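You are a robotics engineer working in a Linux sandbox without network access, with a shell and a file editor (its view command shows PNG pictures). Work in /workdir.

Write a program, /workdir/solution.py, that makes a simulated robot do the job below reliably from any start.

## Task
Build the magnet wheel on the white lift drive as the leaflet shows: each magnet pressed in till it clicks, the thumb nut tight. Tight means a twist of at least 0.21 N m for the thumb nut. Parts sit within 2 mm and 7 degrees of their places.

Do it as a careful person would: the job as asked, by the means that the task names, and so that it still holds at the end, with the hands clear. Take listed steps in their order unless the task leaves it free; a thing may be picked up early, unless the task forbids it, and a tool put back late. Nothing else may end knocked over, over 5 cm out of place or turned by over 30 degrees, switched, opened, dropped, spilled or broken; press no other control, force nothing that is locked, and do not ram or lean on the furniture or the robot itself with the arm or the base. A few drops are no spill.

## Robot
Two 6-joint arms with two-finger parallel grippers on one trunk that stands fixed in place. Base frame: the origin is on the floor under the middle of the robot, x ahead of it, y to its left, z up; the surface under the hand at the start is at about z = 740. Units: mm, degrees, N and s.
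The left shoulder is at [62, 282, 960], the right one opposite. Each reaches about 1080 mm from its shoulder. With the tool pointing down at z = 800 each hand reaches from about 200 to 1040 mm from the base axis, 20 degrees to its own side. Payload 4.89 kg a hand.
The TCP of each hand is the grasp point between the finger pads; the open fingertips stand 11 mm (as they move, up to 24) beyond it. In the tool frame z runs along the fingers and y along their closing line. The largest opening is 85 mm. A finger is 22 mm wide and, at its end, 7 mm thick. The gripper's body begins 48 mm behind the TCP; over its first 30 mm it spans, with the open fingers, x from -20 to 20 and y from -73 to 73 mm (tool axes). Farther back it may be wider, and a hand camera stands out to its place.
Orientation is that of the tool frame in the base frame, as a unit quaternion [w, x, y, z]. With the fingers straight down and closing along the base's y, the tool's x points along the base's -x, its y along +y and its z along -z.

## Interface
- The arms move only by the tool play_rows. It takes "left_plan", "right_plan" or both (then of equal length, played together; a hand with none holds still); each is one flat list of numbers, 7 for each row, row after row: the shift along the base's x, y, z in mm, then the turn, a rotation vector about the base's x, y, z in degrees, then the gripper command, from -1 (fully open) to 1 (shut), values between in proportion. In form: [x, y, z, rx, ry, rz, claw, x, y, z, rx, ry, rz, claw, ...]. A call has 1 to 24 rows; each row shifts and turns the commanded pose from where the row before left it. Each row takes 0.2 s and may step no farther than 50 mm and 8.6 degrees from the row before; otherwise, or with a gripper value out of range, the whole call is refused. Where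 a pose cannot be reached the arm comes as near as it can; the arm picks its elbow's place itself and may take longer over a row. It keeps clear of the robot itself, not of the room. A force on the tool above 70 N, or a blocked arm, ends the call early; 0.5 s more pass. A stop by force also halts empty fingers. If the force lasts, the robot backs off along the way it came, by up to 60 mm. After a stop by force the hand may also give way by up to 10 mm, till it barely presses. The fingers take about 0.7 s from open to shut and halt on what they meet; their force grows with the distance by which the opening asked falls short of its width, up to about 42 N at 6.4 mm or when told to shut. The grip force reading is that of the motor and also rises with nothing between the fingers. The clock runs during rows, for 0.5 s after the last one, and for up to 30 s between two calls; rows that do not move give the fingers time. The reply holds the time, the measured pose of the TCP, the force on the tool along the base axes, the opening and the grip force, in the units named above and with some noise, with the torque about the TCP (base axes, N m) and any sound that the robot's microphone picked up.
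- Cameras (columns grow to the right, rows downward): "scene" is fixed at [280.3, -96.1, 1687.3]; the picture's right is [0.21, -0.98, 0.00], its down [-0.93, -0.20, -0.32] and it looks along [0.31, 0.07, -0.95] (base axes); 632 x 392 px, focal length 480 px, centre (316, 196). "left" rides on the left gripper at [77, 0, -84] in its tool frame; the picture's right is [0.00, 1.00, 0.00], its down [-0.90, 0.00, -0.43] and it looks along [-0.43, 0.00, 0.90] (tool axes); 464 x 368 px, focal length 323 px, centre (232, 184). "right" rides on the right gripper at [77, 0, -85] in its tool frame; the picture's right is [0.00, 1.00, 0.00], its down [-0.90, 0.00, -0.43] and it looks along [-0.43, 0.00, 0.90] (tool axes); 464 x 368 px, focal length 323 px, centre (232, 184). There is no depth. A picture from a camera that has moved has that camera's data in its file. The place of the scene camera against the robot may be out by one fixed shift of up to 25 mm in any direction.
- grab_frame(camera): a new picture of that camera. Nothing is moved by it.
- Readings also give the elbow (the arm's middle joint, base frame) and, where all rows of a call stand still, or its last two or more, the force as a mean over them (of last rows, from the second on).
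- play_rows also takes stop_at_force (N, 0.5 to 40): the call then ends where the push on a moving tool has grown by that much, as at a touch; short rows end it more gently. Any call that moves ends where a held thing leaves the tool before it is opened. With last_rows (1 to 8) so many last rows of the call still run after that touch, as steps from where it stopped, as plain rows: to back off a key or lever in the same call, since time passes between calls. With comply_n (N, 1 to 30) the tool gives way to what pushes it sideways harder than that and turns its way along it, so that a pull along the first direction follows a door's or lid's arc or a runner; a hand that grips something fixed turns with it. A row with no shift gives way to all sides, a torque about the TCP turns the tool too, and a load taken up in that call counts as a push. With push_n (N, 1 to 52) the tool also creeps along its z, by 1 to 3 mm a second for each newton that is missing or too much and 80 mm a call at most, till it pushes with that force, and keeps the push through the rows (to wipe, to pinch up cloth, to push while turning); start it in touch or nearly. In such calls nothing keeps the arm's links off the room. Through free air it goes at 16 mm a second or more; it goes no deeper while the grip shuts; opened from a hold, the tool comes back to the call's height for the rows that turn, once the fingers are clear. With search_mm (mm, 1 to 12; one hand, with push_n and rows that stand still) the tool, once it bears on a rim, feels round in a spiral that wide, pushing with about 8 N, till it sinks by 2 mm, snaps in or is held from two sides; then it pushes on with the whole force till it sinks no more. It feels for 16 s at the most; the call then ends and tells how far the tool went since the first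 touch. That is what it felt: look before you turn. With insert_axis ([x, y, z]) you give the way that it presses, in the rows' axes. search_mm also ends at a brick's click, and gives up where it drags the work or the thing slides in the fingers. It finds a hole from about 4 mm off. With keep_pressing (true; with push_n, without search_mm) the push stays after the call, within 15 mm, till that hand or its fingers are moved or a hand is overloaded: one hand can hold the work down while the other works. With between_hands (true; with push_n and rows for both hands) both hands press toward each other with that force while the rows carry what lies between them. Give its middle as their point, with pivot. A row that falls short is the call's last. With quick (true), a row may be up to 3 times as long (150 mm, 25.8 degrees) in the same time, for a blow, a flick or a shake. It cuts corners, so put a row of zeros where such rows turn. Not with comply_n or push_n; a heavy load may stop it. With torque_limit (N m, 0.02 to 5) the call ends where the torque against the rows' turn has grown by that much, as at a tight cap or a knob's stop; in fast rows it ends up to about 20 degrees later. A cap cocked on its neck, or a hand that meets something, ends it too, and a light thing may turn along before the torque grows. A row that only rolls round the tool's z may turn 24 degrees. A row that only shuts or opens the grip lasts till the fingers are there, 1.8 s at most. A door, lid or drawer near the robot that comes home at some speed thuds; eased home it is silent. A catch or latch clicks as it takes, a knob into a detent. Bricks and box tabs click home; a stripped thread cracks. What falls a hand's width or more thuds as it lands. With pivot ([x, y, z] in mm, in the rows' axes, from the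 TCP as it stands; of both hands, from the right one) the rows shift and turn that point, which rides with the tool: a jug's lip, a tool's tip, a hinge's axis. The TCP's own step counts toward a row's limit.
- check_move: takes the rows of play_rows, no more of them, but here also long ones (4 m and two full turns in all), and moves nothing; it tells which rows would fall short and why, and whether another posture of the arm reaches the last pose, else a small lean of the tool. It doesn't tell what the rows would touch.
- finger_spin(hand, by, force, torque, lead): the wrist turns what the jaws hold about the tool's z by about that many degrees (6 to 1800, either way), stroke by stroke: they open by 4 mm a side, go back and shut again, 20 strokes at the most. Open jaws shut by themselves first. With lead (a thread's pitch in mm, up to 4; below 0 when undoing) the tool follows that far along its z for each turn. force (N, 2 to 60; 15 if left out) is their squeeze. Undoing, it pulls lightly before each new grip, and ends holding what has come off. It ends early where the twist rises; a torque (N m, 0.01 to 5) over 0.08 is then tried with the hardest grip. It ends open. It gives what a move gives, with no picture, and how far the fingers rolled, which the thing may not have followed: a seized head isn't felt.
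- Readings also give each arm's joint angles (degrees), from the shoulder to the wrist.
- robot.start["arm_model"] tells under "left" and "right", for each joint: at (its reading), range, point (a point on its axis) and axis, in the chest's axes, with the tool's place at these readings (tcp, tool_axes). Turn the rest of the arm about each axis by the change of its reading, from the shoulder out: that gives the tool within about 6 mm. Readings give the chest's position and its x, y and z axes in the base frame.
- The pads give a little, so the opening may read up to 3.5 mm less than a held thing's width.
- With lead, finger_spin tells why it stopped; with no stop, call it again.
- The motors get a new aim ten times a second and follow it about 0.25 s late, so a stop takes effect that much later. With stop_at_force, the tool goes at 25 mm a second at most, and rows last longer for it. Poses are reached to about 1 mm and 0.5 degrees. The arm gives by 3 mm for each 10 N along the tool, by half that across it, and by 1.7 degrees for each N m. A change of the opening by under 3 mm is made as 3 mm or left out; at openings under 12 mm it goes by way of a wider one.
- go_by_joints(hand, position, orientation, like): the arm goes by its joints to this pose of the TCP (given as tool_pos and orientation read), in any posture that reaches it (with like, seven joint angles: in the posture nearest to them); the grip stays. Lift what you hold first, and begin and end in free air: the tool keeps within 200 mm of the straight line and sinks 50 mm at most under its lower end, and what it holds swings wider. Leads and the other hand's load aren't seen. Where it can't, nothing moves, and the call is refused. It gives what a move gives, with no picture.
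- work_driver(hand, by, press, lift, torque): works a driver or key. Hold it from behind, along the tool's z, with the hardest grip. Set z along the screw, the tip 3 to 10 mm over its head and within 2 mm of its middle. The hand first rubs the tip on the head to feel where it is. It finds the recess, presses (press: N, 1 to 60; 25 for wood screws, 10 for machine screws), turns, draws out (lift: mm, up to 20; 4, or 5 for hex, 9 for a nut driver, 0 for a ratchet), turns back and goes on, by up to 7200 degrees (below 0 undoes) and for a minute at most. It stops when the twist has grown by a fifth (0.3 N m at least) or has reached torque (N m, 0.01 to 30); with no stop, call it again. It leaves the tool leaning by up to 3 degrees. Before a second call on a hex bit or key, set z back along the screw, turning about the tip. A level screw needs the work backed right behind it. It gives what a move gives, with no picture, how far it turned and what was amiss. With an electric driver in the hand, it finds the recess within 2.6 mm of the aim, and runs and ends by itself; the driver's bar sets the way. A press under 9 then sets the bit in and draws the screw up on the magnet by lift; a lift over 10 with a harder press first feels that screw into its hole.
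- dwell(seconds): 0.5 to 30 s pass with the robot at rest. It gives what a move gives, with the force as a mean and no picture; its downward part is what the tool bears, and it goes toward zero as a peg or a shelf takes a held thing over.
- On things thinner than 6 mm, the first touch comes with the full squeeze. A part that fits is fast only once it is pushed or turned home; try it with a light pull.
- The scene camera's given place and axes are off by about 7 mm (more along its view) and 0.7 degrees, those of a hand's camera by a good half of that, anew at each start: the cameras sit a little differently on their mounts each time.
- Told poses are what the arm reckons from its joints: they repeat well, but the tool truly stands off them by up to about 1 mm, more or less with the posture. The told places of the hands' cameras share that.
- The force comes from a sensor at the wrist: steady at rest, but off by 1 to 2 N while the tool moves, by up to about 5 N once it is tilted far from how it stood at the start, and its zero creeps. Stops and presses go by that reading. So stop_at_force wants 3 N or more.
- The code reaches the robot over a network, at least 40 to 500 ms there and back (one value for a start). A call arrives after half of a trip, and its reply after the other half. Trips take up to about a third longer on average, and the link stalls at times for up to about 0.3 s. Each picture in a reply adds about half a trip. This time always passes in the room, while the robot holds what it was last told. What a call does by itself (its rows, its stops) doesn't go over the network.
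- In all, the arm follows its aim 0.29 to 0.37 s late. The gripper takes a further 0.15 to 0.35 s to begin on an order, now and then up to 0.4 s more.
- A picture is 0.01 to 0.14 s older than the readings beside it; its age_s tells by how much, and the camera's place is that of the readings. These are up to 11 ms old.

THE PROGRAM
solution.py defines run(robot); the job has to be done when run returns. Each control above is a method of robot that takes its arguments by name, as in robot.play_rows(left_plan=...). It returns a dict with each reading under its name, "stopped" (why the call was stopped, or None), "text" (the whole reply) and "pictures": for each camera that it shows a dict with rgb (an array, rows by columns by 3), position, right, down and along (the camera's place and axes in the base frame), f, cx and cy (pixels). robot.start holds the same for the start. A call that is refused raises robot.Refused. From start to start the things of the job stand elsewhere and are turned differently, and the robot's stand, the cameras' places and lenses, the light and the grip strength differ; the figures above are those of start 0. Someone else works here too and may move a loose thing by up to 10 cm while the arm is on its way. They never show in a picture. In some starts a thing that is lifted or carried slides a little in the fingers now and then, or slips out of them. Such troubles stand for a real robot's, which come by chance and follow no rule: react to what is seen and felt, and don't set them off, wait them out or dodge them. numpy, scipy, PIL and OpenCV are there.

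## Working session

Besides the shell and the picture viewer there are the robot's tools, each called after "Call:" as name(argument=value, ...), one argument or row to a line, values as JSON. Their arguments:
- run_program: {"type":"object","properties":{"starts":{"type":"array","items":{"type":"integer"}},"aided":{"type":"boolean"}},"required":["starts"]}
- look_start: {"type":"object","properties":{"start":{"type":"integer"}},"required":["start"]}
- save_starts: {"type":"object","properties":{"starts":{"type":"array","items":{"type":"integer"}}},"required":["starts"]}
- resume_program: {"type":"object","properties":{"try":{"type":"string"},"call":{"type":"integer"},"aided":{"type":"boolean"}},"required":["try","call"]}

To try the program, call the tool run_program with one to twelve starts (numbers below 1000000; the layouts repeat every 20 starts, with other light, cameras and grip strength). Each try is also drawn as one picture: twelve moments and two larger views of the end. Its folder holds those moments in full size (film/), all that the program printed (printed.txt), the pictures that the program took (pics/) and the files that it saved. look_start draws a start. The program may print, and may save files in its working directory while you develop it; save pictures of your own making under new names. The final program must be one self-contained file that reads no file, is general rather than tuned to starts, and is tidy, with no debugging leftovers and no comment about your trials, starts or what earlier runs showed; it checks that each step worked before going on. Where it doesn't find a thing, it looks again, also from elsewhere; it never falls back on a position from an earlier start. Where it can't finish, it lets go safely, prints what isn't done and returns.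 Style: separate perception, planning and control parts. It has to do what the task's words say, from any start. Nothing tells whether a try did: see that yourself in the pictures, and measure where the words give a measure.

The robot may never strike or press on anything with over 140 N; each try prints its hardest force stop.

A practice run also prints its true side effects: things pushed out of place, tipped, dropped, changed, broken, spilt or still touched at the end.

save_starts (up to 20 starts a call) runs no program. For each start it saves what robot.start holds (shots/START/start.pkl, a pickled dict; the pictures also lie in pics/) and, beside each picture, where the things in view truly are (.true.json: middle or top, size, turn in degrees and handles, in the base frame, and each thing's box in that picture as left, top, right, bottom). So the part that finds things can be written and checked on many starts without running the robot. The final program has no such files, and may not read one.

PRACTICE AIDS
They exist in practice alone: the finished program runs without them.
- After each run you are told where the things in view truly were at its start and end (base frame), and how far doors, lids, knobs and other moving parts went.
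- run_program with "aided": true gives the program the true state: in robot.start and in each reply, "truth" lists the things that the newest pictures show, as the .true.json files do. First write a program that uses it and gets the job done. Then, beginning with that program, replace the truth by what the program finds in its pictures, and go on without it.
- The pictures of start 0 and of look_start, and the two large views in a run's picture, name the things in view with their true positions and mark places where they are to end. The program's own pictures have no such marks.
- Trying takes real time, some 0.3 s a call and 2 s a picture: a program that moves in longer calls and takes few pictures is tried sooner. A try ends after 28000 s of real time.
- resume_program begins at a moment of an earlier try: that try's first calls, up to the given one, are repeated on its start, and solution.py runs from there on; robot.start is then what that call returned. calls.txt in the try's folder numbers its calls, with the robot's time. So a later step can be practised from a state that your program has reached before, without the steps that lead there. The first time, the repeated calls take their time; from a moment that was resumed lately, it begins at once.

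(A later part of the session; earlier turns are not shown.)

```bash
cd /workdir; grep -v "^#" runs/013*/log.txt | grep -v "survey\|found\|  ring" | cut -c1-200; tail -22 runs/013*/log.txt | cut -c1-330
```

```text
runs/013_start0/log.txt:CAL left [ 2.94  2.38 -8.08] [ 0.   -0.06 -0.59] 0.9620253164556962 (569.99,20.00,773.40|97.39 t0.0) 0.7860576923076923
runs/013_start0/log.txt:STEP fit_hub ()
runs/013_start0/log.txt:CAL right [ 0.43  1.51 -5.27] [ 0.56  0.15 -0.13] 0.9422135161606269 (570.51,19.23,773.50|97.26 t0.0) 0.7950617283950617
runs/013_start0/log.txt:  held (0.09,-0.29,-0.08|-0.10 t0.0) 0.9 free [-0.06 -0.21  0.1 ] [ 0.05  0.53 -0.18] 0.94
runs/013_start0/log.txt:  PECK wheel hub (0, 0) (-0.12,0.65,16.87|0.18 t0.2) -> (0.04,0.50,0.27|0.18 t0.0) False [-1.7 -1.   6.7]
runs/013_start0/log.txt:  hub (0.25,-0.19,11.80|0.38 t0.0) 0.97
runs/013_start0/log.txt:STEP fit_arm (0,)
runs/013_start0/log.txt:  held (-0.36,-0.62,-0.12|0.04 t0.0) 0.96 free [ 0.5  -0.64 -1.05] [ 0.53 -0.57  0.03] 0.97
runs/013_start0/log.txt:  hub (0.34,0.03,11.80|0.57 t0.0) 0.94
runs/013_start0/log.txt:  PECK wheel arm (0, 0) (0.59,-0.41,14.48|-0.04 t0.4) -> (0.18,-0.77,0.56|-0.04 t0.0) False [-0.7  0.6  6.5]
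runs/013_start0/log.txt:  hub (0.20,-0.25,11.80|-1.15 t0.0) 0.95
runs/013_start0/log.txt:  ARM IN (-0.01,1.55,0.26|1.84 t1.1) 0.93
runs/013_start0/log.txt:STEP fit_arm (1,)
runs/013_start0/log.txt:  held (-0.04,-0.65,-0.23|-0.39 t0.0) 0.87 free [-0.53 -0.62 -1.33] [ 0.58  0.59 -0.4 ] 0.87
runs/013_start0/log.txt:  hub (0.97,-0.38,11.80|-3.56 t0.0) 0.39
runs/013_start0/log.txt:  PECK wheel arm (0, 0) (0.27,0.10,14.55|0.35 t0.2) -> (0.09,-0.17,12.26|0.47 t0.5) True [ 0.3 -0.2  1.1]
runs/013_start0/log.txt:  PECK wheel arm (0.7, 0) (1.43,0.05,14.42|-0.23 t0.2) -> (0.65,-0.11,12.03|-0.12 t0.2) True [ 0.3 -0.1  1. ]
runs/013_start0/log.txt:  PECK wheel arm (0, 0.7) (0.44,0.63,14.50|-0.12 t0.3) -> (-0.07,0.74,11.68|-0.12 t0.2) True [ 0.2 -0.3  1.3]
runs/013_start0/log.txt:  PECK wheel arm (-0.7, 0) (-0.82,-0.03,14.57|-0.12 t0.1) -> (-0.62,0.49,11.75|-0.12 t0.2) True [0.3 0.  1.7]
runs/013_start0/log.txt:  PECK wheel arm (0, -0.7) (0.33,-0.86,14.24|-0.12 t0.3) -> (-0.23,-1.02,12.16|-0.01 t0.4) True [ 0.4 -0.4  0.8]
runs/013_start0/log.txt:  PECK wheel arm (0.8, 0.8) (0.20,0.87,14.01|-0.01 t0.3) -> (0.02,0.53,11.94|-0.12 t0.2) True [ 0.4 -0.4  1.4]
runs/013_start0/log.txt:  PECK wheel arm (-0.8, 0.8) (-0.60,0.95,14.11|-0.12 t0.4) -> (-0.69,0.91,11.91|-0.12 t0.4) True [0.2 0.  1.9]
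runs/013_start0/log.txt:  PECK wheel arm (-0.8, -0.8) (-0.79,-0.70,14.51|-0.12 t0.4) -> (-1.48,-0.56,12.02|-0.12 t0.3) True [ 0.1 -0.5  1.2]
runs/013_start0/log.txt:  PECK wheel arm (0.8, -0.8) (1.40,-0.84,14.61|-0.12 t0.3) -> (0.62,-0.74,11.73|-0.12 t0.3) True [ 0.1 -0.5  1.7]
runs/013_start0/log.txt:  SEARCH (0.79,1.71,-0.13|0.82 t0.7)
runs/013_start0/log.txt:  hub (-0.36,-0.35,11.80|-1.28 t0.0) 0.9
runs/013_start0/log.txt:  ARM IN (1.31,-1.08,0.24|-1.04 t2.1) 0.92
runs/013_start0/log.txt:STEP fit_arm (2,)
runs/013_start0/log.txt:  held (0.39,-0.37,0.16|0.36 t0.0) 0.91 free [ 0.97 -0.36 -0.33] [ 0.72 -0.79  0.36] 0.9
runs/013_start0/log.txt:  hub (-0.11,-0.14,11.80|-1.46 t0.0) 0.94
runs/013_start0/log.txt:  PECK wheel arm (0, 0) (-0.50,0.27,14.14|0.02 t0.3) -> (-0.31,0.98,11.53|0.13 t0.5) True [ 0.8 -0.1  1.2]
runs/013_start0/log.txt:  PECK wheel arm (0.7, 0) (0.73,0.62,14.83|-0.34 t0.1) -> (0.82,0.83,-0.11|-0.34 t0.2) False [ 0.3 -0.2  3.3]
runs/013_start0/log.txt:  hub (-0.19,-0.04,11.80|0.55 t0.0) 0.97
runs/013_start0/log.txt:  ARM IN (-0.18,-2.01,0.55|-2.49 t0.8) 0.94
runs/013_start0/log.txt:STEP fit_arm (3,)
runs/013_start0/log.txt:  held (-0.33,0.14,0.08|-0.06 t0.0) 0.96 free [ 0.3   0.13 -0.44] [ 0.28 -0.81 -0.02] 0.93
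runs/013_start0/log.txt:  hub (-0.27,-0.09,11.80|0.60 t0.0) 0.93
runs/013_start0/log.txt:  PECK wheel arm (0, 0) (0.42,0.31,14.52|0.01 t0.3) -> (0.46,0.14,0.05|0.01 t0.2) False [0.8 0.2 2.3]
runs/013_start0/log.txt:  hub (-0.14,-0.15,11.80|1.14 t0.0) 0.97
runs/013_start0/log.txt:  ARM IN (0.45,-0.39,-0.16|-0.62 t2.0) 0.91
runs/013_start0/log.txt:STEP fit_arm (4,)
runs/013_start0/log.txt:  held (0.06,-0.29,0.13|-0.33 t0.0) 0.78 free [ 0.07 -0.25  0.15] [-0.66 -0.91 -0.08] 0.88
runs/013_start0/log.txt:  hub (-0.11,-0.20,11.80|1.13 t0.0) 0.92
runs/013_start0/log.txt:  PECK wheel arm (0, 0) (-0.64,0.13,14.60|-0.26 t0.0) -> (-0.23,0.19,11.70|-0.26 t0.0) True [ 0.7 -0.2  2.7]
runs/013_start0/log.txt:  PECK wheel arm (0.7, 0) (0.92,-0.16,14.20|0.19 t0.0) -> (1.39,0.03,11.30|0.19 t0.0) True [0.6 0.4 2.7]
runs/013_start0/log.txt:  PECK wheel arm (0, 0.7) (-0.21,0.25,13.70|0.19 t0.0) -> (0.22,0.53,-0.20|0.19 t0.0) False [1.  0.  4.7]
runs/013_start0/log.txt:  hub (0.03,0.02,11.80|0.56 t0.0) 0.94
runs/013_start0/log.txt:  ARM IN (-0.14,1.40,0.14|1.53 t1.3) 0.94
runs/013_start0/log.txt:STEP fit_arm (5,)
runs/013_start0/log.txt:  held (-0.16,0.29,0.10|0.07 t0.0) 0.87 free [-0.4   0.29  0.37] [0.38 0.05 0.07] 0.87
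runs/013_start0/log.txt:  hub (0.12,-0.02,11.80|0.57 t0.0) 0.95
runs/013_start0/log.txt:  PECK wheel arm (0, 0) (-0.29,0.38,14.41|-0.04 t0.1) -> (-0.02,0.10,0.30|-0.04 t0.1) False [-0.1  0.1  5.9]
runs/013_start0/log.txt:  hub (0.05,0.01,11.80|0.52 t0.0) 0.96
runs/013_start0/log.txt:  ARM IN (-0.09,0.20,-0.12|0.27 t0.6) 0.96
runs/013_start0/log.txt:STEP fit_magnet (0,)
runs/013_start0/log.txt:  held (0.61,0.30,-0.13|-0.00 t0.0) 0.75 free [ 2.43  0.37 -2.42] [0.46 1.2  0.  ] 0.92
runs/013_start0/log.txt:  hub (-0.13,-0.10,11.80|0.20 t0.0) 0.99
runs/013_start0/log.txt:  arm (0.08,-0.83,0.00|-0.87 t0.0) 0.97
runs/013_start0/log.txt:  PECK pot magnet (0, 0) (-0.64,-0.52,8.93|0.06 t0.2) -> (-0.35,-0.66,6.13|0.06 t0.2) True [-0.3  0.4  1.2]
runs/013_start0/log.txt:  PECK pot magnet (0.7, 0) (0.18,-0.42,8.83|0.06 t0.2) -> (0.25,-0.04,0.04|0.06 t0.2) False [-1.1  0.9  2.9]
runs/013_start0/log.txt:  heard ['heard: snap']
runs/013_start0/log.txt:  pressed (0.43,-0.27,0.04|0.06 t0.2) ['heard: snap']
runs/013_start0/log.txt:  MAGNET IN (1.07,0.26,-1.88|-0.00 t0.0) 0.92
runs/013_start0/log.txt:  top 0.40000000000009095 ['heard: snap']
runs/013_start0/log.txt:STEP fit_magnet (1,)
runs/013_start0/log.txt:  held (0.65,-0.03,-0.10|-0.00 t0.0) 0.96 free [ 1.41 -0.01 -1.11] [-1.18  0.08 -0.  ] 0.98
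runs/013_start0/log.txt:  hub (-0.02,-0.33,11.80|-0.34 t0.0) 1.0
runs/013_start0/log.txt:  arm (0.42,-0.63,0.00|-0.63 t0.0) 0.96
runs/013_start0/log.txt:  PECK pot magnet (0, 0) (-0.23,0.08,8.35|0.05 t0.2) -> (-0.39,-0.28,4.85|0.05 t0.2) True [-0.4  0.4 -0.4]
runs/013_start0/log.txt:  PECK pot magnet (0.7, 0) (0.32,0.35,8.55|0.05 t0.2) -> (0.49,0.21,0.15|0.05 t0.2) False [-1.1  0.3  2.6]
runs/013_start0/log.txt:  heard ['heard: snap']
runs/013_start0/log.txt:  pressed (0.45,-0.05,0.05|0.05 t0.1) ['heard: snap']
runs/013_start0/log.txt:  MAGNET IN (-0.12,0.18,1.17|0.00 t0.0) 0.91
runs/013_start0/log.txt:STEP fit_magnet (2,)
runs/013_start0/log.txt:  held (-0.17,-0.74,-0.05|0.00 t0.0) 0.88 free [ 1.15 -0.7  -1.69] [-1.64  0.27 -0.  ] 0.88
runs/013_start0/log.txt:  hub (-0.04,-0.38,11.80|-0.27 t0.0) 0.84
runs/013_start0/log.txt:  arm (-0.04,-0.84,0.00|-1.29 t0.0) 0.82
runs/013_start0/log.txt:  PECK pot magnet (0, 0) (-0.12,-0.33,8.28|0.04 t0.1) -> (0.18,-0.43,5.48|0.04 t0.1) True [-0.5  0.5 -0.4]
runs/013_start0/log.txt:  PECK pot magnet (0.7, 0) (0.12,-0.51,8.28|0.04 t0.1) -> (0.01,-0.34,5.78|0.04 t0.3) True [-0.4  0.2 -0.3]
runs/013_start0/log.txt:  PECK pot magnet (0, 0.7) (0.43,0.59,8.38|0.04 t0.3) -> (0.54,0.39,6.28|0.04 t0.3) True [-0.1  0.4 -0.1]
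runs/013_start0/log.txt:  PECK pot magnet (-0.7, 0) (-0.45,0.31,8.58|-0.07 t0.3) -> (-0.49,0.29,0.58|-0.07 t0.3) False [-1.4 -0.2  5.5]
runs/013_start0/log.txt:  heard ['heard: snap']
runs/013_start0/log.txt:  pressed (-0.31,0.33,0.58|-0.07 t0.3) ['heard: snap']
runs/013_start0/log.txt:  MAGNET IN (0.21,0.27,-0.00|0.00 t0.0) 0.95
runs/013_start0/log.txt:STEP fit_magnet (3,)
runs/013_start0/log.txt:  held (0.41,-0.04,0.03|-0.00 t0.0) 0.73 free [ 0.33 -0.08  0.15] [-2.09 -0.83  0.  ] 0.75
runs/013_start0/log.txt:  hub (0.13,-0.21,11.80|-0.32 t0.0) 1.0
runs/013_start0/log.txt:  arm (-0.02,0.32,0.00|0.21 t0.0) 0.94
runs/013_start0/log.txt:  PECK pot magnet (0, 0) (0.34,-0.37,8.32|-0.02 t0.3) -> (0.32,0.11,0.62|-0.02 t0.1) False [-1.4 -0.9  5.5]
runs/013_start0/log.txt:  heard ['heard: snap']
runs/013_start0/log.txt:  pressed (-0.08,0.29,0.32|-0.02 t0.3) ['heard: snap']
runs/013_start0/log.txt:  MAGNET IN (-0.62,0.24,1.42|-0.00 t0.0) 0.67
runs/013_start0/log.txt:STEP fit_magnet (4,)
runs/013_start0/log.txt:  held (-0.06,0.10,-0.08|0.00 t0.0) 0.81 free [ 1.22  0.07 -1.63] [-0.16  1.08 -0.  ] 0.75
runs/013_start0/log.txt:  hub (-0.06,-0.36,11.80|0.64 t0.0) 1.0
runs/013_start0/log.txt:  arm (-0.15,0.70,0.00|0.95 t0.0) 0.97
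runs/013_start0/log.txt:  PECK pot magnet (0, 0) (0.03,0.46,8.59|-0.17 t0.2) -> (0.10,0.27,0.69|-0.17 t0.2) False [-1.6 -0.2  4.2]
runs/013_start0/log.txt:  heard ['heard: snap']
runs/013_start0/log.txt:  pressed (0.21,0.53,0.59|-0.17 t0.2) ['heard: snap']
runs/013_start0/log.txt:  MAGNET IN (-0.28,0.47,1.38|0.00 t0.0) 0.83
runs/013_start0/log.txt:STEP fit_magnet (5,)
runs/013_start0/log.txt:SETBACK the pot magnet isn't where it was
runs/013_start0/log.txt:STEP fit_magnet (5,)
runs/013_start0/log.txt:SETBACK the pot magnet isn't where it was
runs/013_start0/log.txt:STEP fit_magnet (5,)
runs/013_start0/log.txt:SETBACK the pot magnet isn't where it was
runs/013_start0/log.txt:STEP fit_magnet (5,)
runs/013_start0/log.txt:SETBACK the pot magnet isn't where it was
runs/013_start0/log.txt:STEP fit_magnet (5,)
runs/013_start0/log.txt:SETBACK the pot magnet isn't where it was
runs/013_start0/log.txt:STUCK too many setbacks
runs/013_start1/log.txt:CAL left [-7.02 -4.13  5.83] [0.25 0.11 0.47] 0.9382716049382716 (697.87,73.82,773.90|-19.20 t0.0) 0.7638036809815951
runs/013_start1/log.txt:STEP fit_hub ()
runs/013_start1/log.txt:CAL right [-3.03 -5.34 -1.12] [-0.08 -0.31 -0.41] 0.899390243902439 (697.95,74.62,774.30|-18.94 t0.0) 0.9341317365269461
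runs/013_start1/log.txt:  held (-0.11,-0.02,-0.47|-0.14 t0.0) 0.85 free [ 0.31 -0.24 -1.07] [ 0.39 -0.33  0.11] 0.88
runs/013_start1/log.txt:  PECK wheel hub (0, 0) (0.02,0.46,16.11|-0.00 t0.1) -> (-0.05,0.39,1.01|-0.00 t0.1) False [-1.  -1.   6.2]
runs/013_start1/log.txt:  hub (0.27,0.41,11.80|0.19 t0.0) 0.92
runs/013_start1/log.txt:STEP fit_arm (0,)
runs/013_start1/log.txt:  held (0.18,-0.14,0.20|-0.13 t0.0) 0.83 free [ 1.32 -0.1  -0.85] [-0.58 -1.58 -0.15] 0.89
runs/013_start1/log.txt:  hub (0.22,0.25,11.80|-0.21 t0.0) 0.92
runs/013_start1/log.txt:  PECK wheel arm (0, 0) (0.14,-0.34,15.09|-0.25 t0.2) -> (0.20,-0.06,-0.16|-0.25 t0.3) False [-0.3  0.5  4.6]
runs/013_start1/log.txt:  hub (-0.12,0.13,11.80|-0.36 t0.0) 0.97
runs/013_start1/log.txt:  ARM IN (0.30,0.19,-0.25|0.13 t1.7) 0.89
runs/013_start1/log.txt:STEP fit_arm (1,)
runs/013_start1/log.txt:  held (0.01,0.02,0.14|0.46 t0.0) 0.91 free [-0.45 -0.02  0.7 ] [-0.84  0.32  0.44] 0.94
runs/013_start1/log.txt:  hub (-0.16,0.25,11.80|-0.27 t0.0) 0.94
runs/013_start1/log.txt:  PECK wheel arm (0, 0) (-0.17,-0.01,14.40|0.29 t0.3) -> (0.04,0.20,-0.15|-0.18 t0.2) False [-0.9  0.6  4.8]
runs/013_start1/log.txt:  hub (-0.17,0.26,11.80|-0.35 t0.0) 0.94
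runs/013_start1/log.txt:  ARM IN (0.06,0.07,-0.34|0.03 t1.9) 0.98
runs/013_start1/log.txt:STEP fit_arm (2,)
runs/013_start1/log.txt:  held (0.07,0.36,0.02|0.14 t0.0) 0.98 free [-0.2   0.31  0.29] [-0.36  0.27  0.14] 0.98
runs/013_start1/log.txt:  hub (-0.19,0.22,11.80|-0.41 t0.0) 0.94
runs/013_start1/log.txt:  PECK wheel arm (0, 0) (0.04,-0.09,14.26|0.00 t0.1) -> (0.36,-0.21,-0.07|0.00 t0.2) False [0.3 0.3 2.9]
runs/013_start1/log.txt:  hub (0.08,0.29,11.80|-0.82 t0.0) 0.94
runs/013_start1/log.txt:  ARM IN (0.55,0.48,-0.52|0.41 t1.4) 0.95
runs/013_start1/log.txt:STEP fit_arm (3,)
runs/013_start1/log.txt:  held (0.01,-0.22,-0.08|-0.05 t0.0) 0.89 free [-0.27 -0.26 -0.82] [ 0.76  0.58 -0.07] 0.83
runs/013_start1/log.txt:  hub (0.45,-0.46,11.80|0.76 t0.0) 0.31
runs/013_start1/log.txt:  PECK wheel arm (0, 0) (0.17,0.60,14.74|0.05 t0.3) -> (-0.15,0.47,11.97|0.05 t0.6) True [ 0.3 -0.1  0.9]
runs/013_start1/log.txt:  PECK wheel arm (0.7, 0) (0.70,-0.10,14.67|0.18 t0.2) -> (0.48,-0.07,-0.13|0.18 t0.2) False [-0.3  0.2  2.4]
runs/013_start1/log.txt:  hub (0.36,-0.15,11.80|2.05 t0.0) 0.94
runs/013_start1/log.txt:  ARM IN (0.64,-1.08,0.51|-1.21 t1.4) 0.93
runs/013_start1/log.txt:STEP fit_arm (4,)
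runs/013_start1/log.txt:  held (0.27,0.18,0.04|0.25 t0.0) 0.97 free [ 0.91  0.24 -0.54] [-0.37 -0.77  0.16] 0.89
runs/013_start1/log.txt:  hub (-0.08,-0.14,11.80|2.13 t0.0) 0.93
runs/013_start1/log.txt:  PECK wheel arm (0, 0) (0.12,0.19,14.42|-0.13 t0.2) -> (0.09,0.38,-0.01|-0.13 t0.2) False [-0.7  0.4  3.1]
runs/013_start1/log.txt:  hub (0.00,0.05,11.80|3.02 t0.0) 0.96
runs/013_start1/log.txt:  ARM IN (0.38,-0.72,-0.58|-1.38 t0.6) 0.89
runs/013_start1/log.txt:STEP fit_arm (5,)
runs/013_start1/log.txt:  held (-0.12,-0.43,0.17|-0.12 t0.0) 0.91 free [ 0.54 -0.4  -0.43] [-0.17 -0.87 -0.27] 0.97
runs/013_start1/log.txt:  hub (-0.15,0.03,11.80|3.04 t0.0) 0.93
runs/013_start1/log.txt:  PECK wheel arm (0, 0) (0.32,-0.27,14.26|0.12 t0.1) -> (0.23,-0.08,0.29|0.12 t0.1) False [-0.9  1.3  4.8]
runs/013_start1/log.txt:  hub (-0.00,-0.02,11.80|3.05 t0.0) 0.96
runs/013_start1/log.txt:  ARM IN (0.47,-0.09,-0.34|-0.33 t1.6) 0.97
runs/013_start1/log.txt:STEP fit_magnet (0,)
runs/013_start1/log.txt:  held (-0.06,0.20,-0.03|0.00 t0.0) 0.8 free [ 1.45  0.47 -1.89] [-1.11  0.96 -0.  ] 0.82
runs/013_start1/log.txt:  hub (0.11,-0.01,11.80|3.87 t0.0) 0.94
runs/013_start1/log.txt:  arm (-0.11,-3.09,0.00|-3.15 t0.0) 0.86
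runs/013_start1/log.txt:  PECK pot magnet (0, 0) (-0.09,1.01,8.60|0.15 t0.2) -> (-0.03,1.13,6.70|0.15 t0.2) True [ 0.6 -0.7  1.3]
runs/013_start1/log.txt:  PECK pot magnet (0.7, 0) (0.16,0.25,8.00|0.15 t0.2) -> (0.28,-0.13,0.80|0.15 t0.2) False [-0.4 -1.   4.5]
runs/013_start1/log.txt:  heard ['heard: snap']
runs/013_start1/log.txt:  pressed (0.60,0.50,-1.40|0.15 t0.2) ['heard: snap']
runs/013_start1/log.txt:  MAGNET IN (-0.21,0.07,1.78|0.00 t0.0) 0.64
runs/013_start1/log.txt:  top 0.39999999999997726 ['heard: snap']
runs/013_start1/log.txt:STEP fit_magnet (1,)
runs/013_start1/log.txt:  held (-0.54,-0.23,-0.03|-0.00 t0.0) 0.71 free [ 1.94 -0.02 -3.  ] [-1.33  1.12 -0.  ] 0.76
runs/013_start1/log.txt:  hub (0.03,0.08,11.80|2.71 t0.0) 0.97
runs/013_start1/log.txt:  arm (-0.00,-2.12,0.00|-2.19 t0.0) 0.91
runs/013_start1/log.txt:  PECK pot magnet (0, 0) (0.32,-0.44,8.75|-0.11 t0.1) -> (0.39,-0.19,0.65|-0.01 t0.2) False [-0.2 -0.7  5.1]
runs/013_start1/log.txt:  heard ['heard: snap']
runs/013_start1/log.txt:  pressed (0.70,-0.26,-0.65|-0.01 t0.1) ['heard: snap']
runs/013_start1/log.txt:  MAGNET IN (-0.46,-0.38,2.28|-0.00 t0.0) 0.88
runs/013_start1/log.txt:STEP fit_magnet (2,)
runs/013_start1/log.txt:  held (0.83,0.59,-0.13|-0.00 t0.0) 0.56 free [ 2.29  0.48 -2.05] [-0.24  1.68  0.  ] 0.84
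runs/013_start1/log.txt:SETBACK the pot magnet slid in the fingers
runs/013_start1/log.txt:STEP fit_magnet (2,)
runs/013_start1/log.txt:  held (0.83,0.14,-0.12|0.00 t0.0) 0.68 free [ 2.34  0.25 -2.27] [0.26 1.56 0.  ] 0.8
< truncated lines 179-248 >
...-1.27] [ 0.    0.65 -0.17] 0.98
runs/013_start2/log.txt:  hub (-0.16,-0.14,11.80|-0.05 t0.0) 0.38
runs/013_start2/log.txt:  PECK wheel arm (0, 0) (-0.04,0.31,15.19|0.09 t0.1) -> (-0.29,0.48,0.09|-0.02 t0.1) False [-0.5  1.7  4.8]
runs/013_start2/log.txt:  hub (0.19,0.21,11.80|0.37 t0.0) 0.93
runs/013_start2/log.txt:  ARM IN (0.65,-0.26,0.54|-0.59 t1.0) 0.98
runs/013_start2/log.txt:STEP fit_arm (5,)
runs/013_start2/log.txt:  held (0.05,0.11,-0.15|-0.02 t0.0) 0.96 free [ 1.16  0.11 -1.34] [-0.75 -0.95 -0.07] 0.97
runs/013_start2/log.txt:  hub (-0.02,-0.03,11.80|0.34 t0.0) 0.93
runs/013_start2/log.txt:  PECK wheel arm (0, 0) (-0.15,-0.18,14.97|-0.19 t0.2) -> (-0.35,-0.07,0.56|-0.19 t0.2) False [-0.1  0.6  2.8]
runs/013_start2/log.txt:  hub (-0.04,-0.05,11.80|0.28 t0.0) 0.96
runs/013_start2/log.txt:  ARM IN (-0.36,-0.03,0.55|-0.20 t0.5) 0.91
runs/013_start2/log.txt:STEP fit_magnet (0,)
runs/013_start2/log.txt:  held (0.37,0.04,0.01|0.00 t0.0) 0.85 free [ 1.05 -0.03 -0.84] [ 1.67 -1.05 -0.  ] 0.87
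runs/013_start2/log.txt:  hub (0.11,-0.24,11.80|0.04 t0.0) 0.97
runs/013_start2/log.txt:  arm (0.85,-0.12,0.00|-0.52 t0.0) 0.88
runs/013_start2/log.txt:  PECK pot magnet (0, 0) (-0.47,-0.13,8.99|0.15 t0.1) -> (-0.41,-0.22,0.59|0.15 t0.2) False [-0.9  0.4  5. ]
runs/013_start2/log.txt:  heard ['heard: snap']
runs/013_start2/log.txt:  pressed (-0.63,0.11,-1.31|0.15 t0.1) ['heard: snap']
runs/013_start2/log.txt:  MAGNET IN (-1.62,0.09,1.63|0.00 t0.0) 0.75
runs/013_start2/log.txt:  top 0.10000000000013642 ['heard: snap']
runs/013_start2/log.txt:STEP fit_magnet (1,)
runs/013_start2/log.txt:  held (-0.06,-0.44,-0.10|0.00 t0.0) 0.9 free [ 1.37 -0.39 -1.67] [-1.57  0.69 -0.  ] 0.87
runs/013_start2/log.txt:  hub (0.08,0.23,11.80|0.81 t0.0) 0.99
runs/013_start2/log.txt:  arm (0.23,-1.56,0.00|-1.60 t0.0) 0.95
runs/013_start2/log.txt:  PECK pot magnet (0, 0) (0.30,0.49,8.20|-0.03 t0.3) -> (0.39,0.24,0.60|-0.03 t0.3) False [-1.  -0.5  5.1]
runs/013_start2/log.txt:  heard ['heard: snap']
runs/013_start2/log.txt:  pressed (0.84,0.15,-1.70|-0.03 t0.3) ['heard: snap']
runs/013_start2/log.txt:  MAGNET IN (-0.41,0.16,1.82|0.00 t0.0) 0.7
runs/013_start2/log.txt:STEP fit_magnet (2,)
runs/013_start2/log.txt:  held (0.18,0.00,-0.04|0.00 t0.0) 0.63 free [ 2.84 -0.43 -2.67] [-0.92  3.09  0.  ] 0.83
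runs/013_start2/log.txt:  hub (-0.06,0.41,11.80|0.34 t0.0) 0.99
runs/013_start2/log.txt:  arm (-0.10,-0.67,0.00|-0.69 t0.0) 0.97
runs/013_start2/log.txt:  PECK pot magnet (0, 0) (0.00,-0.38,8.50|0.14 t0.3) -> (0.23,-0.72,0.50|0.14 t0.3) False [0.  0.1 4.3]
runs/013_start2/log.txt:  heard ['heard: snap']
runs/013_start2/log.txt:  pressed (0.59,-0.77,-1.50|0.14 t0.3) ['heard: snap']
runs/013_start2/log.txt:  MAGNET IN (-0.13,-1.17,0.49|0.00 t0.0) 0.88
runs/013_start2/log.txt:STEP fit_magnet (3,)
runs/013_start2/log.txt:  held (0.40,0.08,-0.19|0.00 t0.0) 0.75 free [ 1.86  0.05 -1.91] [-0.5  1.   0. ] 0.85
runs/013_start2/log.txt:  hub (-0.07,0.26,11.80|0.24 t0.0) 0.97
runs/013_start2/log.txt:  arm (0.40,-0.25,0.00|-0.20 t0.0) 0.85
runs/013_start2/log.txt:  PECK pot magnet (0, 0) (-0.00,0.22,8.69|0.12 t0.1) -> (0.28,0.23,0.39|0.12 t0.1) False [-0.3  0.4  3.8]
runs/013_start2/log.txt:  heard ['heard: snap']
runs/013_start2/log.txt:  pressed (0.52,-0.20,-1.01|0.12 t0.1) ['heard: snap']
runs/013_start2/log.txt:  MAGNET IN (1.27,-0.15,-0.76|-0.00 t0.0) 0.88
runs/013_start2/log.txt:STEP fit_magnet (4,)
runs/013_start2/log.txt:  held (0.51,-0.27,-0.13|0.00 t0.0) 0.88 free [ 1.98 -0.32 -1.79] [-1.33  0.41 -0.  ] 0.92
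runs/013_start2/log.txt:  hub (-0.08,0.17,11.80|0.06 t0.0) 0.98
runs/013_start2/log.txt:  arm (0.09,0.39,0.00|0.28 t0.0) 0.84
runs/013_start2/log.txt:  PECK pot magnet (0, 0) (-0.25,-0.13,8.61|0.12 t0.2) -> (-0.09,-0.29,5.11|0.12 t0.2) True [0.5 0.5 0.1]
runs/013_start2/log.txt:  PECK pot magnet (0.7, 0) (1.15,0.10,8.61|0.12 t0.2) -> (0.76,-0.09,0.31|0.12 t0.1) False [0.  0.1 3.7]
runs/013_start2/log.txt:  heard ['heard: snap']
runs/013_start2/log.txt:  pressed (0.41,-0.34,-1.89|0.12 t0.1) ['heard: snap']
runs/013_start2/log.txt:  MAGNET IN (0.31,-0.10,1.05|-0.00 t0.0) 0.81
runs/013_start2/log.txt:STEP fit_magnet (5,)
runs/013_start2/log.txt:  held (0.42,0.47,-0.15|-0.00 t0.0) 0.75 free [ 2.07  0.4  -1.99] [0.3  0.79 0.  ] 0.87
runs/013_start2/log.txt:  hub (0.07,0.07,11.80|-0.13 t0.0) 0.99
runs/013_start2/log.txt:  arm (-0.07,0.19,0.00|-0.15 t0.0) 0.87
runs/013_start2/log.txt:  PECK pot magnet (0, 0) (-0.42,-0.15,8.17|0.18 t0.2) -> (-0.26,-0.43,5.57|0.18 t0.2) True [0.2 0.6 0.2]
runs/013_start2/log.txt:  PECK pot magnet (0.7, 0) (0.87,-0.36,8.67|0.18 t0.2) -> (0.87,-0.36,0.47|0.18 t0.2) False [-0.6 -0.2  5.4]
runs/013_start2/log.txt:  heard ['heard: snap']
runs/013_start2/log.txt:  pressed (0.37,-0.32,-1.13|0.18 t0.2) ['heard: snap']
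runs/013_start2/log.txt:  MAGNET IN (-0.11,-0.33,1.54|-0.00 t0.0) 0.72
runs/013_start2/log.txt:STEP fit_disc ()
runs/013_start2/log.txt:  held (0.20,-0.48,-0.32|-0.00 t0.0) 0.77 free [ 0.44 -0.49 -0.77] [-0.47  0.34 -0.  ] 0.89
runs/013_start2/log.txt:  PECK clamp disc (0, 0) (0.37,0.20,21.41|-0.00 t0.0) -> (0.07,-0.20,0.51|-0.00 t0.0) True [0.1 0.6 0.9]
runs/013_start2/log.txt:STEP fit_nut ()
runs/013_start2/log.txt:  held (-0.09,-0.34,0.19|0.00 t0.0) 0.74 free [-1.97 -0.27  2.51] [-2.33  0.53 -0.  ] 0.8
runs/013_start2/log.txt:  PECK thumb nut (0, 0) (0.05,-0.43,12.05|0.00 t0.0) -> (0.05,-0.53,7.95|0.00 t0.0) True [0.  0.3 0.1]
runs/013_start2/log.txt:spin (0.34,-0.82,5.25|-129.94 t0.6) seen (0.29,-0.79,4.66|0.00 t0.3) 0.8048780487804879
runs/013_start2/log.txt:spin (-0.08,-0.52,3.65|-129.84 t0.4) seen (0.64,0.27,2.71|0.00 t0.4) 0.7407407407407407
runs/013_start2/log.txt:spin (-0.09,-0.51,3.15|41.33 t0.3) seen (-1.82,-0.61,3.16|-0.00 t0.5) 0.345679012345679
runs/013_start2/log.txt:spin (-0.09,-0.41,3.15|38.28 t0.3) seen (-0.99,-1.24,1.79|0.00 t0.1) 0.7560975609756098
runs/013_start3/log.txt:CAL left [-0.8   2.69 -7.86] [ 0.2  -0.19 -0.27] 0.93812375249501 (636.41,66.15,773.50|-97.92 t0.0) 0.7744565217391305
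runs/013_start3/log.txt:STEP fit_hub ()
runs/013_start3/log.txt:CAL right [-5.77  1.49  3.93] [-0.14 -0.04  0.4 ] 0.9260416666666667 (637.03,65.55,773.80|-98.09 t0.0) 0.6345029239766082
runs/013_start3/log.txt:  held (-0.18,-0.20,-0.08|0.03 t0.0) 0.97 free [-0.38 -0.1   0.23] [ 0.    0.46 -0.03] 0.96
runs/013_start3/log.txt:  PECK wheel hub (0, 0) (0.08,0.39,16.12|0.02 t0.3) -> (-0.08,0.45,-0.18|0.02 t0.2) False [-0.1 -1.2  3.5]
runs/013_start3/log.txt:  hub (-0.26,-0.05,11.80|0.04 t0.0) 0.98
runs/013_start3/log.txt:STEP fit_arm (0,)
runs/013_start3/log.txt:  held (0.03,0.20,0.19|-0.16 t0.0) 0.82 free [ 0.4   0.15 -0.15] [ 0.74 -0.61 -0.16] 0.87
runs/013_start3/log.txt:  hub (-0.16,-0.07,11.80|0.12 t0.0) 0.89
runs/013_start3/log.txt:  PECK wheel arm (0, 0) (-0.22,0.09,14.83|-0.20 t0.2) -> (-0.36,-0.33,0.33|-0.20 t0.2) False [ 0.1 -0.1  2.5]
runs/013_start3/log.txt:  hub (-0.04,-0.10,11.80|-0.26 t0.0) 0.9
runs/013_start3/log.txt:  ARM IN (0.62,-0.20,-1.33|-0.29 t0.4) 0.94
runs/013_start3/log.txt:STEP fit_arm (1,)
runs/013_start3/log.txt:  held (0.45,0.48,0.11|0.41 t0.0) 0.82 free [ 1.16  0.48 -0.61] [ 0.79 -0.97  0.42] 0.77
runs/013_start3/log.txt:  hub (-0.12,0.04,11.80|-0.24 t0.0) 0.9
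runs/013_start3/log.txt:  PECK wheel arm (0, 0) (-0.53,0.24,14.00|-0.04 t0.3) -> (-0.14,0.50,12.06|-0.04 t0.4) True [0.  0.  1.4]
runs/013_start3/log.txt:  PECK wheel arm (0.7, 0) (0.15,-0.27,14.42|0.11 t0.3) -> (0.59,-0.48,0.03|-0.04 t0.2) False [-1.1  0.3  4.6]
runs/013_start3/log.txt:  hub (0.15,0.11,11.80|-0.52 t0.0) 0.95
runs/013_start3/log.txt:  ARM IN (0.82,0.11,-0.81|-0.02 t2.9) 0.9
runs/013_start3/log.txt:STEP fit_arm (2,)
runs/013_start3/log.txt:  held (0.07,-0.14,-0.04|0.38 t0.0) 0.79 free [ 0.83 -0.17 -0.84] [ 0.3  -0.79  0.34] 0.77
runs/013_start3/log.txt:  hub (0.20,0.09,11.80|-0.60 t0.0) 0.89
runs/013_start3/log.txt:  PECK wheel arm (0, 0) (-0.57,-0.32,14.51|-0.09 t0.3) -> (-0.38,-0.68,0.52|0.03 t0.1) False [-1.1  0.8  4.6]
runs/013_start3/log.txt:  hub (0.18,0.33,11.80|-1.74 t0.0) 0.95
runs/013_start3/log.txt:  ARM IN (-0.04,0.68,-0.02|0.97 t0.9) 0.9
runs/013_start3/log.txt:STEP fit_arm (3,)
runs/013_start3/log.txt:  held (0.32,-0.26,-0.07|0.18 t0.0) 0.9 free [ 0.94 -0.31 -0.74] [ 0.56 -0.63  0.18] 0.94
runs/013_start3/log.txt:  hub (0.09,0.18,11.80|-1.62 t0.0) 0.88
runs/013_start3/log.txt:  PECK wheel arm (0, 0) (-0.43,-0.46,14.43|-0.19 t0.4) -> (-0.66,-0.30,12.33|-0.19 t0.4) True [ 0.1 -0.1  1.9]
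runs/013_start3/log.txt:  PECK wheel arm (0.7, 0) (0.87,0.23,14.10|0.38 t0.3) -> (0.87,0.47,0.28|0.38 t0.3) False [-0.8  0.3  5. ]
runs/013_start3/log.txt:  hub (0.02,0.14,11.80|-1.07 t0.0) 0.87
runs/013_start3/log.txt:  ARM IN (0.09,0.02,0.49|-0.09 t1.1) 0.9
runs/013_start3/log.txt:STEP fit_arm (4,)
runs/013_start3/log.txt:  held (-0.12,-0.08,-0.12|0.71 t0.0) 0.79 free [ 0.73 -0.14 -1.02] [ 0.41 -0.81  0.74] 0.82
runs/013_start3/log.txt:  hub (0.22,0.08,11.80|-1.10 t0.0) 0.92
runs/013_start3/log.txt:  PECK wheel arm (0, 0) (-0.26,-0.32,14.52|-0.15 t0.2) -> (-0.35,-0.48,0.37|-0.15 t0.3) False [-0.7  0.2  4.3]
runs/013_start3/log.txt:  hub (0.13,0.15,11.80|-1.31 t0.0) 0.89
runs/013_start3/log.txt:  ARM IN (0.46,-0.44,-0.58|-0.46 t0.8) 0.92
runs/013_start3/log.txt:STEP fit_arm (5,)
runs/013_start3/log.txt:SETBACK the wheel arm isn't where it was
runs/013_start3/log.txt:STEP fit_arm (5,)
runs/013_start3/log.txt:  held (0.01,0.81,-0.04|0.13 t0.0) 0.88 free [ 0.42  0.81 -0.47] [ 0.05 -0.42  0.13] 0.89
runs/013_start3/log.txt:  hub (-0.00,-0.05,11.80|-1.27 t0.0) 0.88
runs/013_start3/log.txt:  PECK wheel arm (0, 0) (-0.44,0.18,14.68|0.29 t0.2) -> (-0.30,0.29,0.57|0.29 t0.2) False [-0.6  0.2  3.3]
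runs/013_start3/log.txt:  hub (0.02,-0.09,11.80|-1.19 t0.0) 0.87
runs/013_start3/log.txt:  ARM IN (-0.14,0.45,0.27|0.24 t0.9) 0.9
runs/013_start3/log.txt:STEP fit_magnet (0,)
runs/013_start3/log.txt:  held (0.57,0.08,0.02|-0.00 t0.0) 0.65 free [0.78 0.08 0.06] [-0.34  2.87  0.  ] 0.65
runs/013_start3/log.txt:  hub (-0.06,-0.07,11.80|-1.64 t0.0) 1.0
runs/013_start3/log.txt:  arm (0.03,1.13,0.00|1.33 t0.0) 0.97
runs/013_start3/log.txt:  PECK pot magnet (0, 0) (-0.54,0.37,8.35|-0.04 t0.1) -> (-0.52,0.17,5.65|-0.04 t0.1) True [-0.2 -0.5  1.2]
runs/013_start3/log.txt:  PECK pot magnet (0.7, 0) (0.91,0.08,8.25|-0.04 t0.1) -> (0.52,-0.16,0.25|-0.04 t0.1) False [-1.  -1.2  5.8]
runs/013_start3/log.txt:  heard ['heard: snap']
runs/013_start3/log.txt:  pressed (0.29,0.01,0.25|-0.04 t0.1) ['heard: snap']
runs/013_start3/log.txt:  MAGNET IN (-0.09,-0.04,0.96|-0.00 t0.0) 0.94
runs/013_start3/log.txt:  top 0.39999999999997726 ['heard: snap']
runs/013_start3/log.txt:STEP fit_magnet (1,)
runs/013_start3/log.txt:  held (-0.20,0.32,-0.07|-0.00 t0.0) 0.85 free [ 0.32  0.28 -0.77] [ 1.33 -0.06 -0.  ] 0.85
runs/013_start3/log.txt:  hub (-0.08,-0.10,11.80|-1.08 t0.0) 0.98
runs/013_start3/log.txt:  arm (0.45,0.36,0.00|0.40 t0.0) 0.99
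runs/013_start3/log.txt:  PECK pot magnet (0, 0) (0.03,0.07,8.74|0.23 t0.3) -> (-0.13,-0.05,0.54|0.23 t0.3) False [-0.6 -0.4  4.8]
runs/013_start3/log.txt:  heard ['heard: snap']
runs/013_start3/log.txt:  pressed (-0.05,0.38,0.44|0.23 t0.1) ['heard: snap']
runs/013_start3/log.txt:  MAGNET IN (0.05,0.19,0.30|-0.00 t0.0) 0.91
runs/013_start3/log.txt:STEP fit_magnet (2,)
runs/013_start3/log.txt:  held (-0.32,0.54,-0.07|-0.00 t0.0) 0.9 free [ 0.27  0.48 -0.85] [ 1.52 -0.12 -0.  ] 0.87
runs/013_start3/log.txt:  hub (-0.17,0.02,11.80|-0.58 t0.0) 0.91
runs/013_start3/log.txt:  arm (-0.12,-1.30,0.00|-1.34 t0.0) 0.93
runs/013_start3/log.txt:  PECK pot magnet (0, 0) (0.38,0.15,8.50|0.15 t0.1) -> (0.26,0.27,0.40|0.04 t0.2) False [-0.5 -0.7  5.3]
runs/013_start3/log.txt:  heard ['heard: snap']
runs/013_start3/log.txt:  pressed (0.74,0.52,0.10|0.04 t0.1) ['heard: snap']
runs/013_start3/log.txt:  MAGNET IN (0.81,0.41,0.70|0.00 t0.0) 0.92
runs/013_start3/log.txt:STEP fit_magnet (3,)
runs/013_start3/log.txt:  held (0.36,-0.12,-0.11|-0.00 t0.0) 0.73 free [ 1.68 -0.12 -1.87] [-2.02  0.03  0.  ] 0.87
runs/013_start3/log.txt:  hub (-0.19,0.09,11.80|-0.17 t0.0) 1.0
runs/013_start3/log.txt:  arm (0.33,-1.16,0.00|-1.28 t0.0) 0.96
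runs/013_start3/log.txt:  PECK pot magnet (0, 0) (0.48,-0.44,8.67|0.04 t0.2) -> (0.75,-0.19,5.07|0.04 t0.2) True [-0.2 -0.5  0.6]
runs/013_start3/log.txt:  PECK pot magnet (0.7, 0) (0.22,0.53,8.37|0.04 t0.2) -> (0.34,-0.16,0.37|0.04 t0.2) False [-0.3 -0.7  3.9]
runs/013_start3/log.txt:  heard ['heard: snap']
runs/013_start3/log.txt:  pressed (0.58,-0.42,0.37|0.04 t0.2) ['heard: snap']
runs/013_start3/log.txt:  MAGNET IN (2.30,-0.46,-2.05|-0.00 t0.0) 1.0
runs/013_start3/log.txt:STEP fit_magnet (4,)
runs/013_start3/log.txt:  held (-0.08,-0.26,-0.04|0.00 t0.0) 0.83 free [ 0.81 -0.3  -1.25] [-0.08 -0.82  0.  ] 0.85
runs/013_start3/log.txt:  hub (-0.10,0.14,11.80|-1.29 t0.0) 1.0
runs/013_start3/log.txt:  arm (-0.15,-0.48,0.00|-0.60 t0.0) 0.96
runs/013_start3/log.txt:  PECK pot magnet (0, 0) (0.60,0.06,9.08|0.10 t0.0) -> (0.67,0.15,0.78|0.10 t0.1) False [-0.6 -0.5  5.5]
runs/013_start3/log.txt:  heard ['heard: snap']
runs/013_start3/log.txt:  pressed (0.58,-0.22,0.68|0.10 t0.0) ['heard: snap']
runs/013_start3/log.txt:  MAGNET IN (0.39,-0.30,1.04|-0.00 t0.0) 0.94
runs/013_start3/log.txt:STEP fit_magnet (5,)
runs/013_start3/log.txt:  held (0.15,0.65,-0.16|-0.00 t0.0) 0.69 free [ 2.58  0.63 -3.08] [-0.36  2.35 -0.  ] 0.92
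runs/013_start3/log.txt:  hub (-0.18,0.13,11.80|-1.76 t0.0) 1.0
runs/013_start3/log.txt:  arm (0.20,0.77,0.00|0.80 t0.0) 0.97
runs/013_start3/log.txt:  PECK pot magnet (0, 0) (-0.25,-0.27,8.26|-0.10 t0.1) -> (-0.30,-0.68,5.06|-0.10 t0.1) True [-0.1 -0.6  0.7]
runs/013_start3/log.txt:  PECK pot magnet (0.7, 0) (0.61,0.58,8.56|-0.10 t0.1) -> (0.70,-0.31,0.16|-0.10 t0.1) False [ 0.4 -0.2  3.2]
runs/013_start3/log.txt:  heard ['heard: snap']
runs/013_start3/log.txt:  pressed (0.44,-0.42,0.06|-0.10 t0.1) ['heard: snap']
runs/013_start3/log.txt:  MAGNET IN (0.57,-0.31,0.30|0.00 t0.0) 0.97
runs/013_start3/log.txt:STEP fit_disc ()
runs/013_start3/log.txt:  held (-0.10,-1.01,-0.16|-0.00 t0.0) 0.87 free [ 0.06 -1.01 -0.41] [-0.22 -0.21 -0.  ] 0.85
runs/013_start3/log.txt:  PECK clamp disc (0, 0) (0.38,0.10,21.84|-0.00 t0.0) -> (0.71,-0.00,-0.46|0.00 t0.1) False [-0.8 -1.5  5. ]
runs/013_start3/log.txt:STEP fit_nut ()
runs/013_start3/log.txt:  held (-0.46,0.04,0.29|0.00 t0.0) 0.84 free [-0.97  0.07  0.95] [-0.54 -0.34  0.  ] 0.83
runs/013_start3/log.txt:  PECK thumb nut (0, 0) (0.05,-0.18,11.47|0.00 t0.0) -> (-0.55,-0.38,8.27|0.00 t0.0) True [ 0.2 -0.9  1. ]
runs/013_start3/log.txt:spin (0.46,0.48,5.08|-119.61 t0.8) seen (0.60,0.76,5.56|0.00 t0.3) 0.8414634146341463
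runs/013_start3/log.txt:spin (0.16,0.92,2.78|-119.51 t0.6) seen (0.40,1.23,2.32|0.00 t0.3) 0.8414634146341463
runs/013_start3/log.txt:spin (-0.72,-0.04,1.87|37.68 t0.9) seen (-1.54,-0.65,1.70|0.00 t0.3) 0.8518518518518519
runs/013_start3/log.txt:spin (-0.70,0.04,1.77|35.98 t0.7) seen (-1.62,-0.58,1.78|-0.00 t0.3) 0.8125tail: option used in invalid context -- 2
```

```bash
cd /workdir; for s in 2 3; do sed -n '/STEP fit_nut/,$p' runs/013_start$s/log.txt | grep -v grab | tail -13 | cut -c1-380; done; grep -B3 -A3 "SETBACK" runs/013_start3/log.txt | cut -c1-200;  grep -A12 "STEP fit_nut" runs/013_start1/log.txt | cut -c1-200 | head -20
```

```text
#241 475.1 play r n2  [655.0, -37.2, 835.0] y0.0 t0.2 F[0.4, 0.7, 0.1] M[-0.1, 0.04, 0.01] w29.7 g24.6 
#242 476.9 play r n14 {'stop_at_force': 4} [655.0, -37.3, 830.9] y0.0 t0.2 F[0.0, 0.3, 0.1] M[-0.03, 0.0, 0.01] w29.7 g24.6 stopped in row 6 (right hand): TOUCH
  PECK thumb nut (0, 0) (0.05,-0.43,12.05|0.00 t0.0) -> (0.05,-0.53,7.95|0.00 t0.0) True [0.  0.3 0.1]
#244 541.6 fing r n0 {'by': 1080, 'force': 15, 'torque': 0.3, 'lead': 1.25} [655.2, -37.7, 828.2] y-129.9 t0.8 F[0.2, 0.3, 0.3] M[-0.04, 0.02, 0.01] w44.8 g0.0 fingers rolled: 1030.0 | strokes: 7
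spin (0.34,-0.82,5.25|-129.94 t0.6) seen (0.29,-0.79,4.66|0.00 t0.3) 0.8048780487804879
#246 605.9 fing r n0 {'by': 1080, 'force': 15, 'torque': 0.3, 'lead': 1.25} [654.7, -37.3, 826.6] y-129.8 t0.5 F[0.1, 0.6, -0.2] M[-0.1, 0.0, 0.01] w44.4 g0.0 fingers rolled: 900.0 | strokes: 6
spin (-0.08,-0.52,3.65|-129.84 t0.4) seen (0.64,0.27,2.71|0.00 t0.4) 0.7407407407407407
#248 641.0 fing r n0 {'by': 1080, 'force': 15, 'torque': 0.3, 'lead': 1.25} [654.9, -37.3, 826.1] y41.3 t0.2 F[0.2, 0.7, -0.1] M[-0.11, 0.03, 0.01] w44.4 g0.1 fingers rolled: 229.0 | strokes: 4 | stopped: the twist at the wrist rose to the torque asked for
spin (-0.09,-0.51,3.15|41.33 t0.3) seen (-1.82,-0.61,3.16|-0.00 t0.5) 0.345679012345679
#250 653.7 fing r n0 {'by': 1080, 'force': 15, 'torque': 0.3, 'lead': 1.25} [654.9, -37.2, 826.1] y38.3 t0.2 F[0.2, 0.4, 0.0] M[-0.07, 0.02, 0.02] w43.8 g0.1 fingers rolled: 1.0 | strokes: 2 | stopped: the twist at the wrist rose to the torque asked for
spin (-0.09,-0.41,3.15|38.28 t0.3) seen (-0.99,-1.24,1.79|0.00 t0.1) 0.7560975609756098
#252 655.1 play r n2  [654.8, -37.2, 875.7] y38.2 t0.2 F[0.6, 0.9, -0.6] M[-0.13, 0.1, 0.0] w43.8 g0.0 
#253 658.0 play r n11  [519.4, -370.0, 959.7] y-0.2 t0.3 F[0.4, 0.9, 0.3] M[-0.14, 0.07, 0.02] w43.8 g0.1 
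#255 540.4 play r n3  [637.7, 65.8, 833.2] y-0.2 t0.1 F[0.2, -0.6, -0.1] M[0.09, 0.03, 0.02] w29.6 g40.3 
#256 542.2 play r n14 {'stop_at_force': 4} [637.1, 65.6, 830.0] y-0.2 t0.1 F[0.2, -0.9, 1.0] M[0.11, 0.07, 0.01] w29.6 g40.2 stopped in row 5 (right hand): TOUCH
  PECK thumb nut (0, 0) (0.05,-0.18,11.47|0.00 t0.0) -> (-0.55,-0.38,8.27|0.00 t0.0) True [ 0.2 -0.9  1. ]
#258 608.5 fing r n0 {'by': 1080, 'force': 15, 'torque': 0.3, 'lead': 1.25} [637.0, 65.6, 826.8] y-119.8 t0.9 F[-0.1, -0.7, 0.3] M[0.1, -0.02, 0.02] w44.4 g0.0 fingers rolled: 1020.0 | strokes: 7
spin (0.46,0.48,5.08|-119.61 t0.8) seen (0.60,0.76,5.56|0.00 t0.3) 0.8414634146341463
#260 676.5 fing r n0 {'by': 1080, 'force': 15, 'torque': 0.3, 'lead': 1.25} [636.7, 66.1, 824.5] y-119.7 t0.6 F[-0.4, -0.9, 0.1] M[0.12, -0.05, 0.0] w44.4 g0.1 fingers rolled: 900.0 | strokes: 6
spin (0.16,0.92,2.78|-119.51 t0.6) seen (0.40,1.23,2.32|0.00 t0.3) 0.8414634146341463
#262 714.0 fing r n0 {'by': 1080, 'force': 15, 'torque': 0.3, 'lead': 1.25} [636.8, 66.2, 823.6] y37.5 t0.8 F[0.0, -1.0, 0.0] M[0.14, 0.0, 0.02] w44.0 g0.0 fingers rolled: 251.0 | strokes: 4 | stopped: the twist at the wrist rose to the torque asked for
spin (-0.72,-0.04,1.87|37.68 t0.9) seen (-1.54,-0.65,1.70|0.00 t0.3) 0.8518518518518519
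#264 727.0 fing r n0 {'by': 1080, 'force': 15, 'torque': 0.3, 'lead': 1.25} [636.8, 66.3, 823.5] y35.7 t0.6 F[-0.3, -0.8, 0.3] M[0.1, -0.05, 0.01] w44.0 g0.0 fingers rolled: 0.0 | strokes: 2 | stopped: the twist at the wrist rose to the torque asked for
spin (-0.70,0.04,1.77|35.98 t0.7) seen (-1.62,-0.58,1.78|-0.00 t0.3) 0.8125
#266 728.5 play r n2  [636.6, 66.3, 872.9] y35.7 t0.6 F[-0.2, -0.6, -0.1] M[0.08, -0.03, 0.0] w44.0 g0.2 
#267 732.0 play r n13  [519.7, -370.4, 960.1] y-0.0 t0.2 F[-0.3, -0.3, -0.5] M[0.03, -0.03, 0.01] w44.0 g0.1 
#121 275.6 play l n9  [593.4, 260.5, 811.1] y-96.6 t0.2 F[-0.2, -0.6, -0.1] M[0.08, -0.03, 0.02] w27.6 g0.0 
#122 grab left
  found wheel arm [] for (589.23,232.38,756.67|-96.65 t0.0)
SETBACK the wheel arm isn't where it was
STEP fit_arm (5,)
#123 282.3 play l n16  [577.6, 240.2, 919.3] y-0.1 t0.3 F[0.5, 0.3, -0.4] M[-0.04, 0.07, -0.01] w85.2 g0.0 
#124 grab left
STEP fit_nut ()
#248 516.8 play r n12  [575.3, -232.5, 925.3] y0.0 t0.2 F[1.0, 0.1, -0.1] M[-0.01, 0.15, -0.01] w84.7 g0.0 
#249 grab right
  survey pot magnet (636.57,-140.13,760.16|-0.00 t0.0) 0.7
  survey pot magnet (680.89,-141.39,759.94|-0.00 t0.0) 0.68
  survey pot magnet (677.85,-237.33,759.95|-0.00 t0.0) 0.68
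  survey pot magnet (679.56,-189.35,759.68|-0.00 t0.0) 0.68
  survey pot magnet (633.64,-235.94,759.86|-0.00 t0.0) 0.68
  survey pot magnet (635.14,-187.95,759.99|-0.00 t0.0) 0.67
  survey thumb nut (752.36,-263.32,759.40|-0.00 t0.0) 0.61
#250 523.1 play r n8  [752.5, -263.3, 812.8] y-0.0 t0.2 F[0.7, 0.1, 0.5] M[-0.02, 0.12, 0.0] w43.6 g0.1 
#251 grab right
  found thumb nut [] for (752.36,-263.32,759.40|-0.00 t0.0)
--
STEP fit_nut ()
#252 526.1 play r n9  [574.9, -232.8, 925.3] y-0.0 t0.2 F[1.1, 0.9, 0.3] M[-0.13, 0.17, 0.0] w85.1 g0.1 
#253 grab right
  survey pot magnet (680.84,-140.97,759.84|-0.00 t0.0) 0.68
  survey pot magnet (677.76,-237.01,759.96|-0.00 t0.0) 0.68
  survey pot magnet (679.38,-188.92,759.71|-0.00 t0.0) 0.68
```

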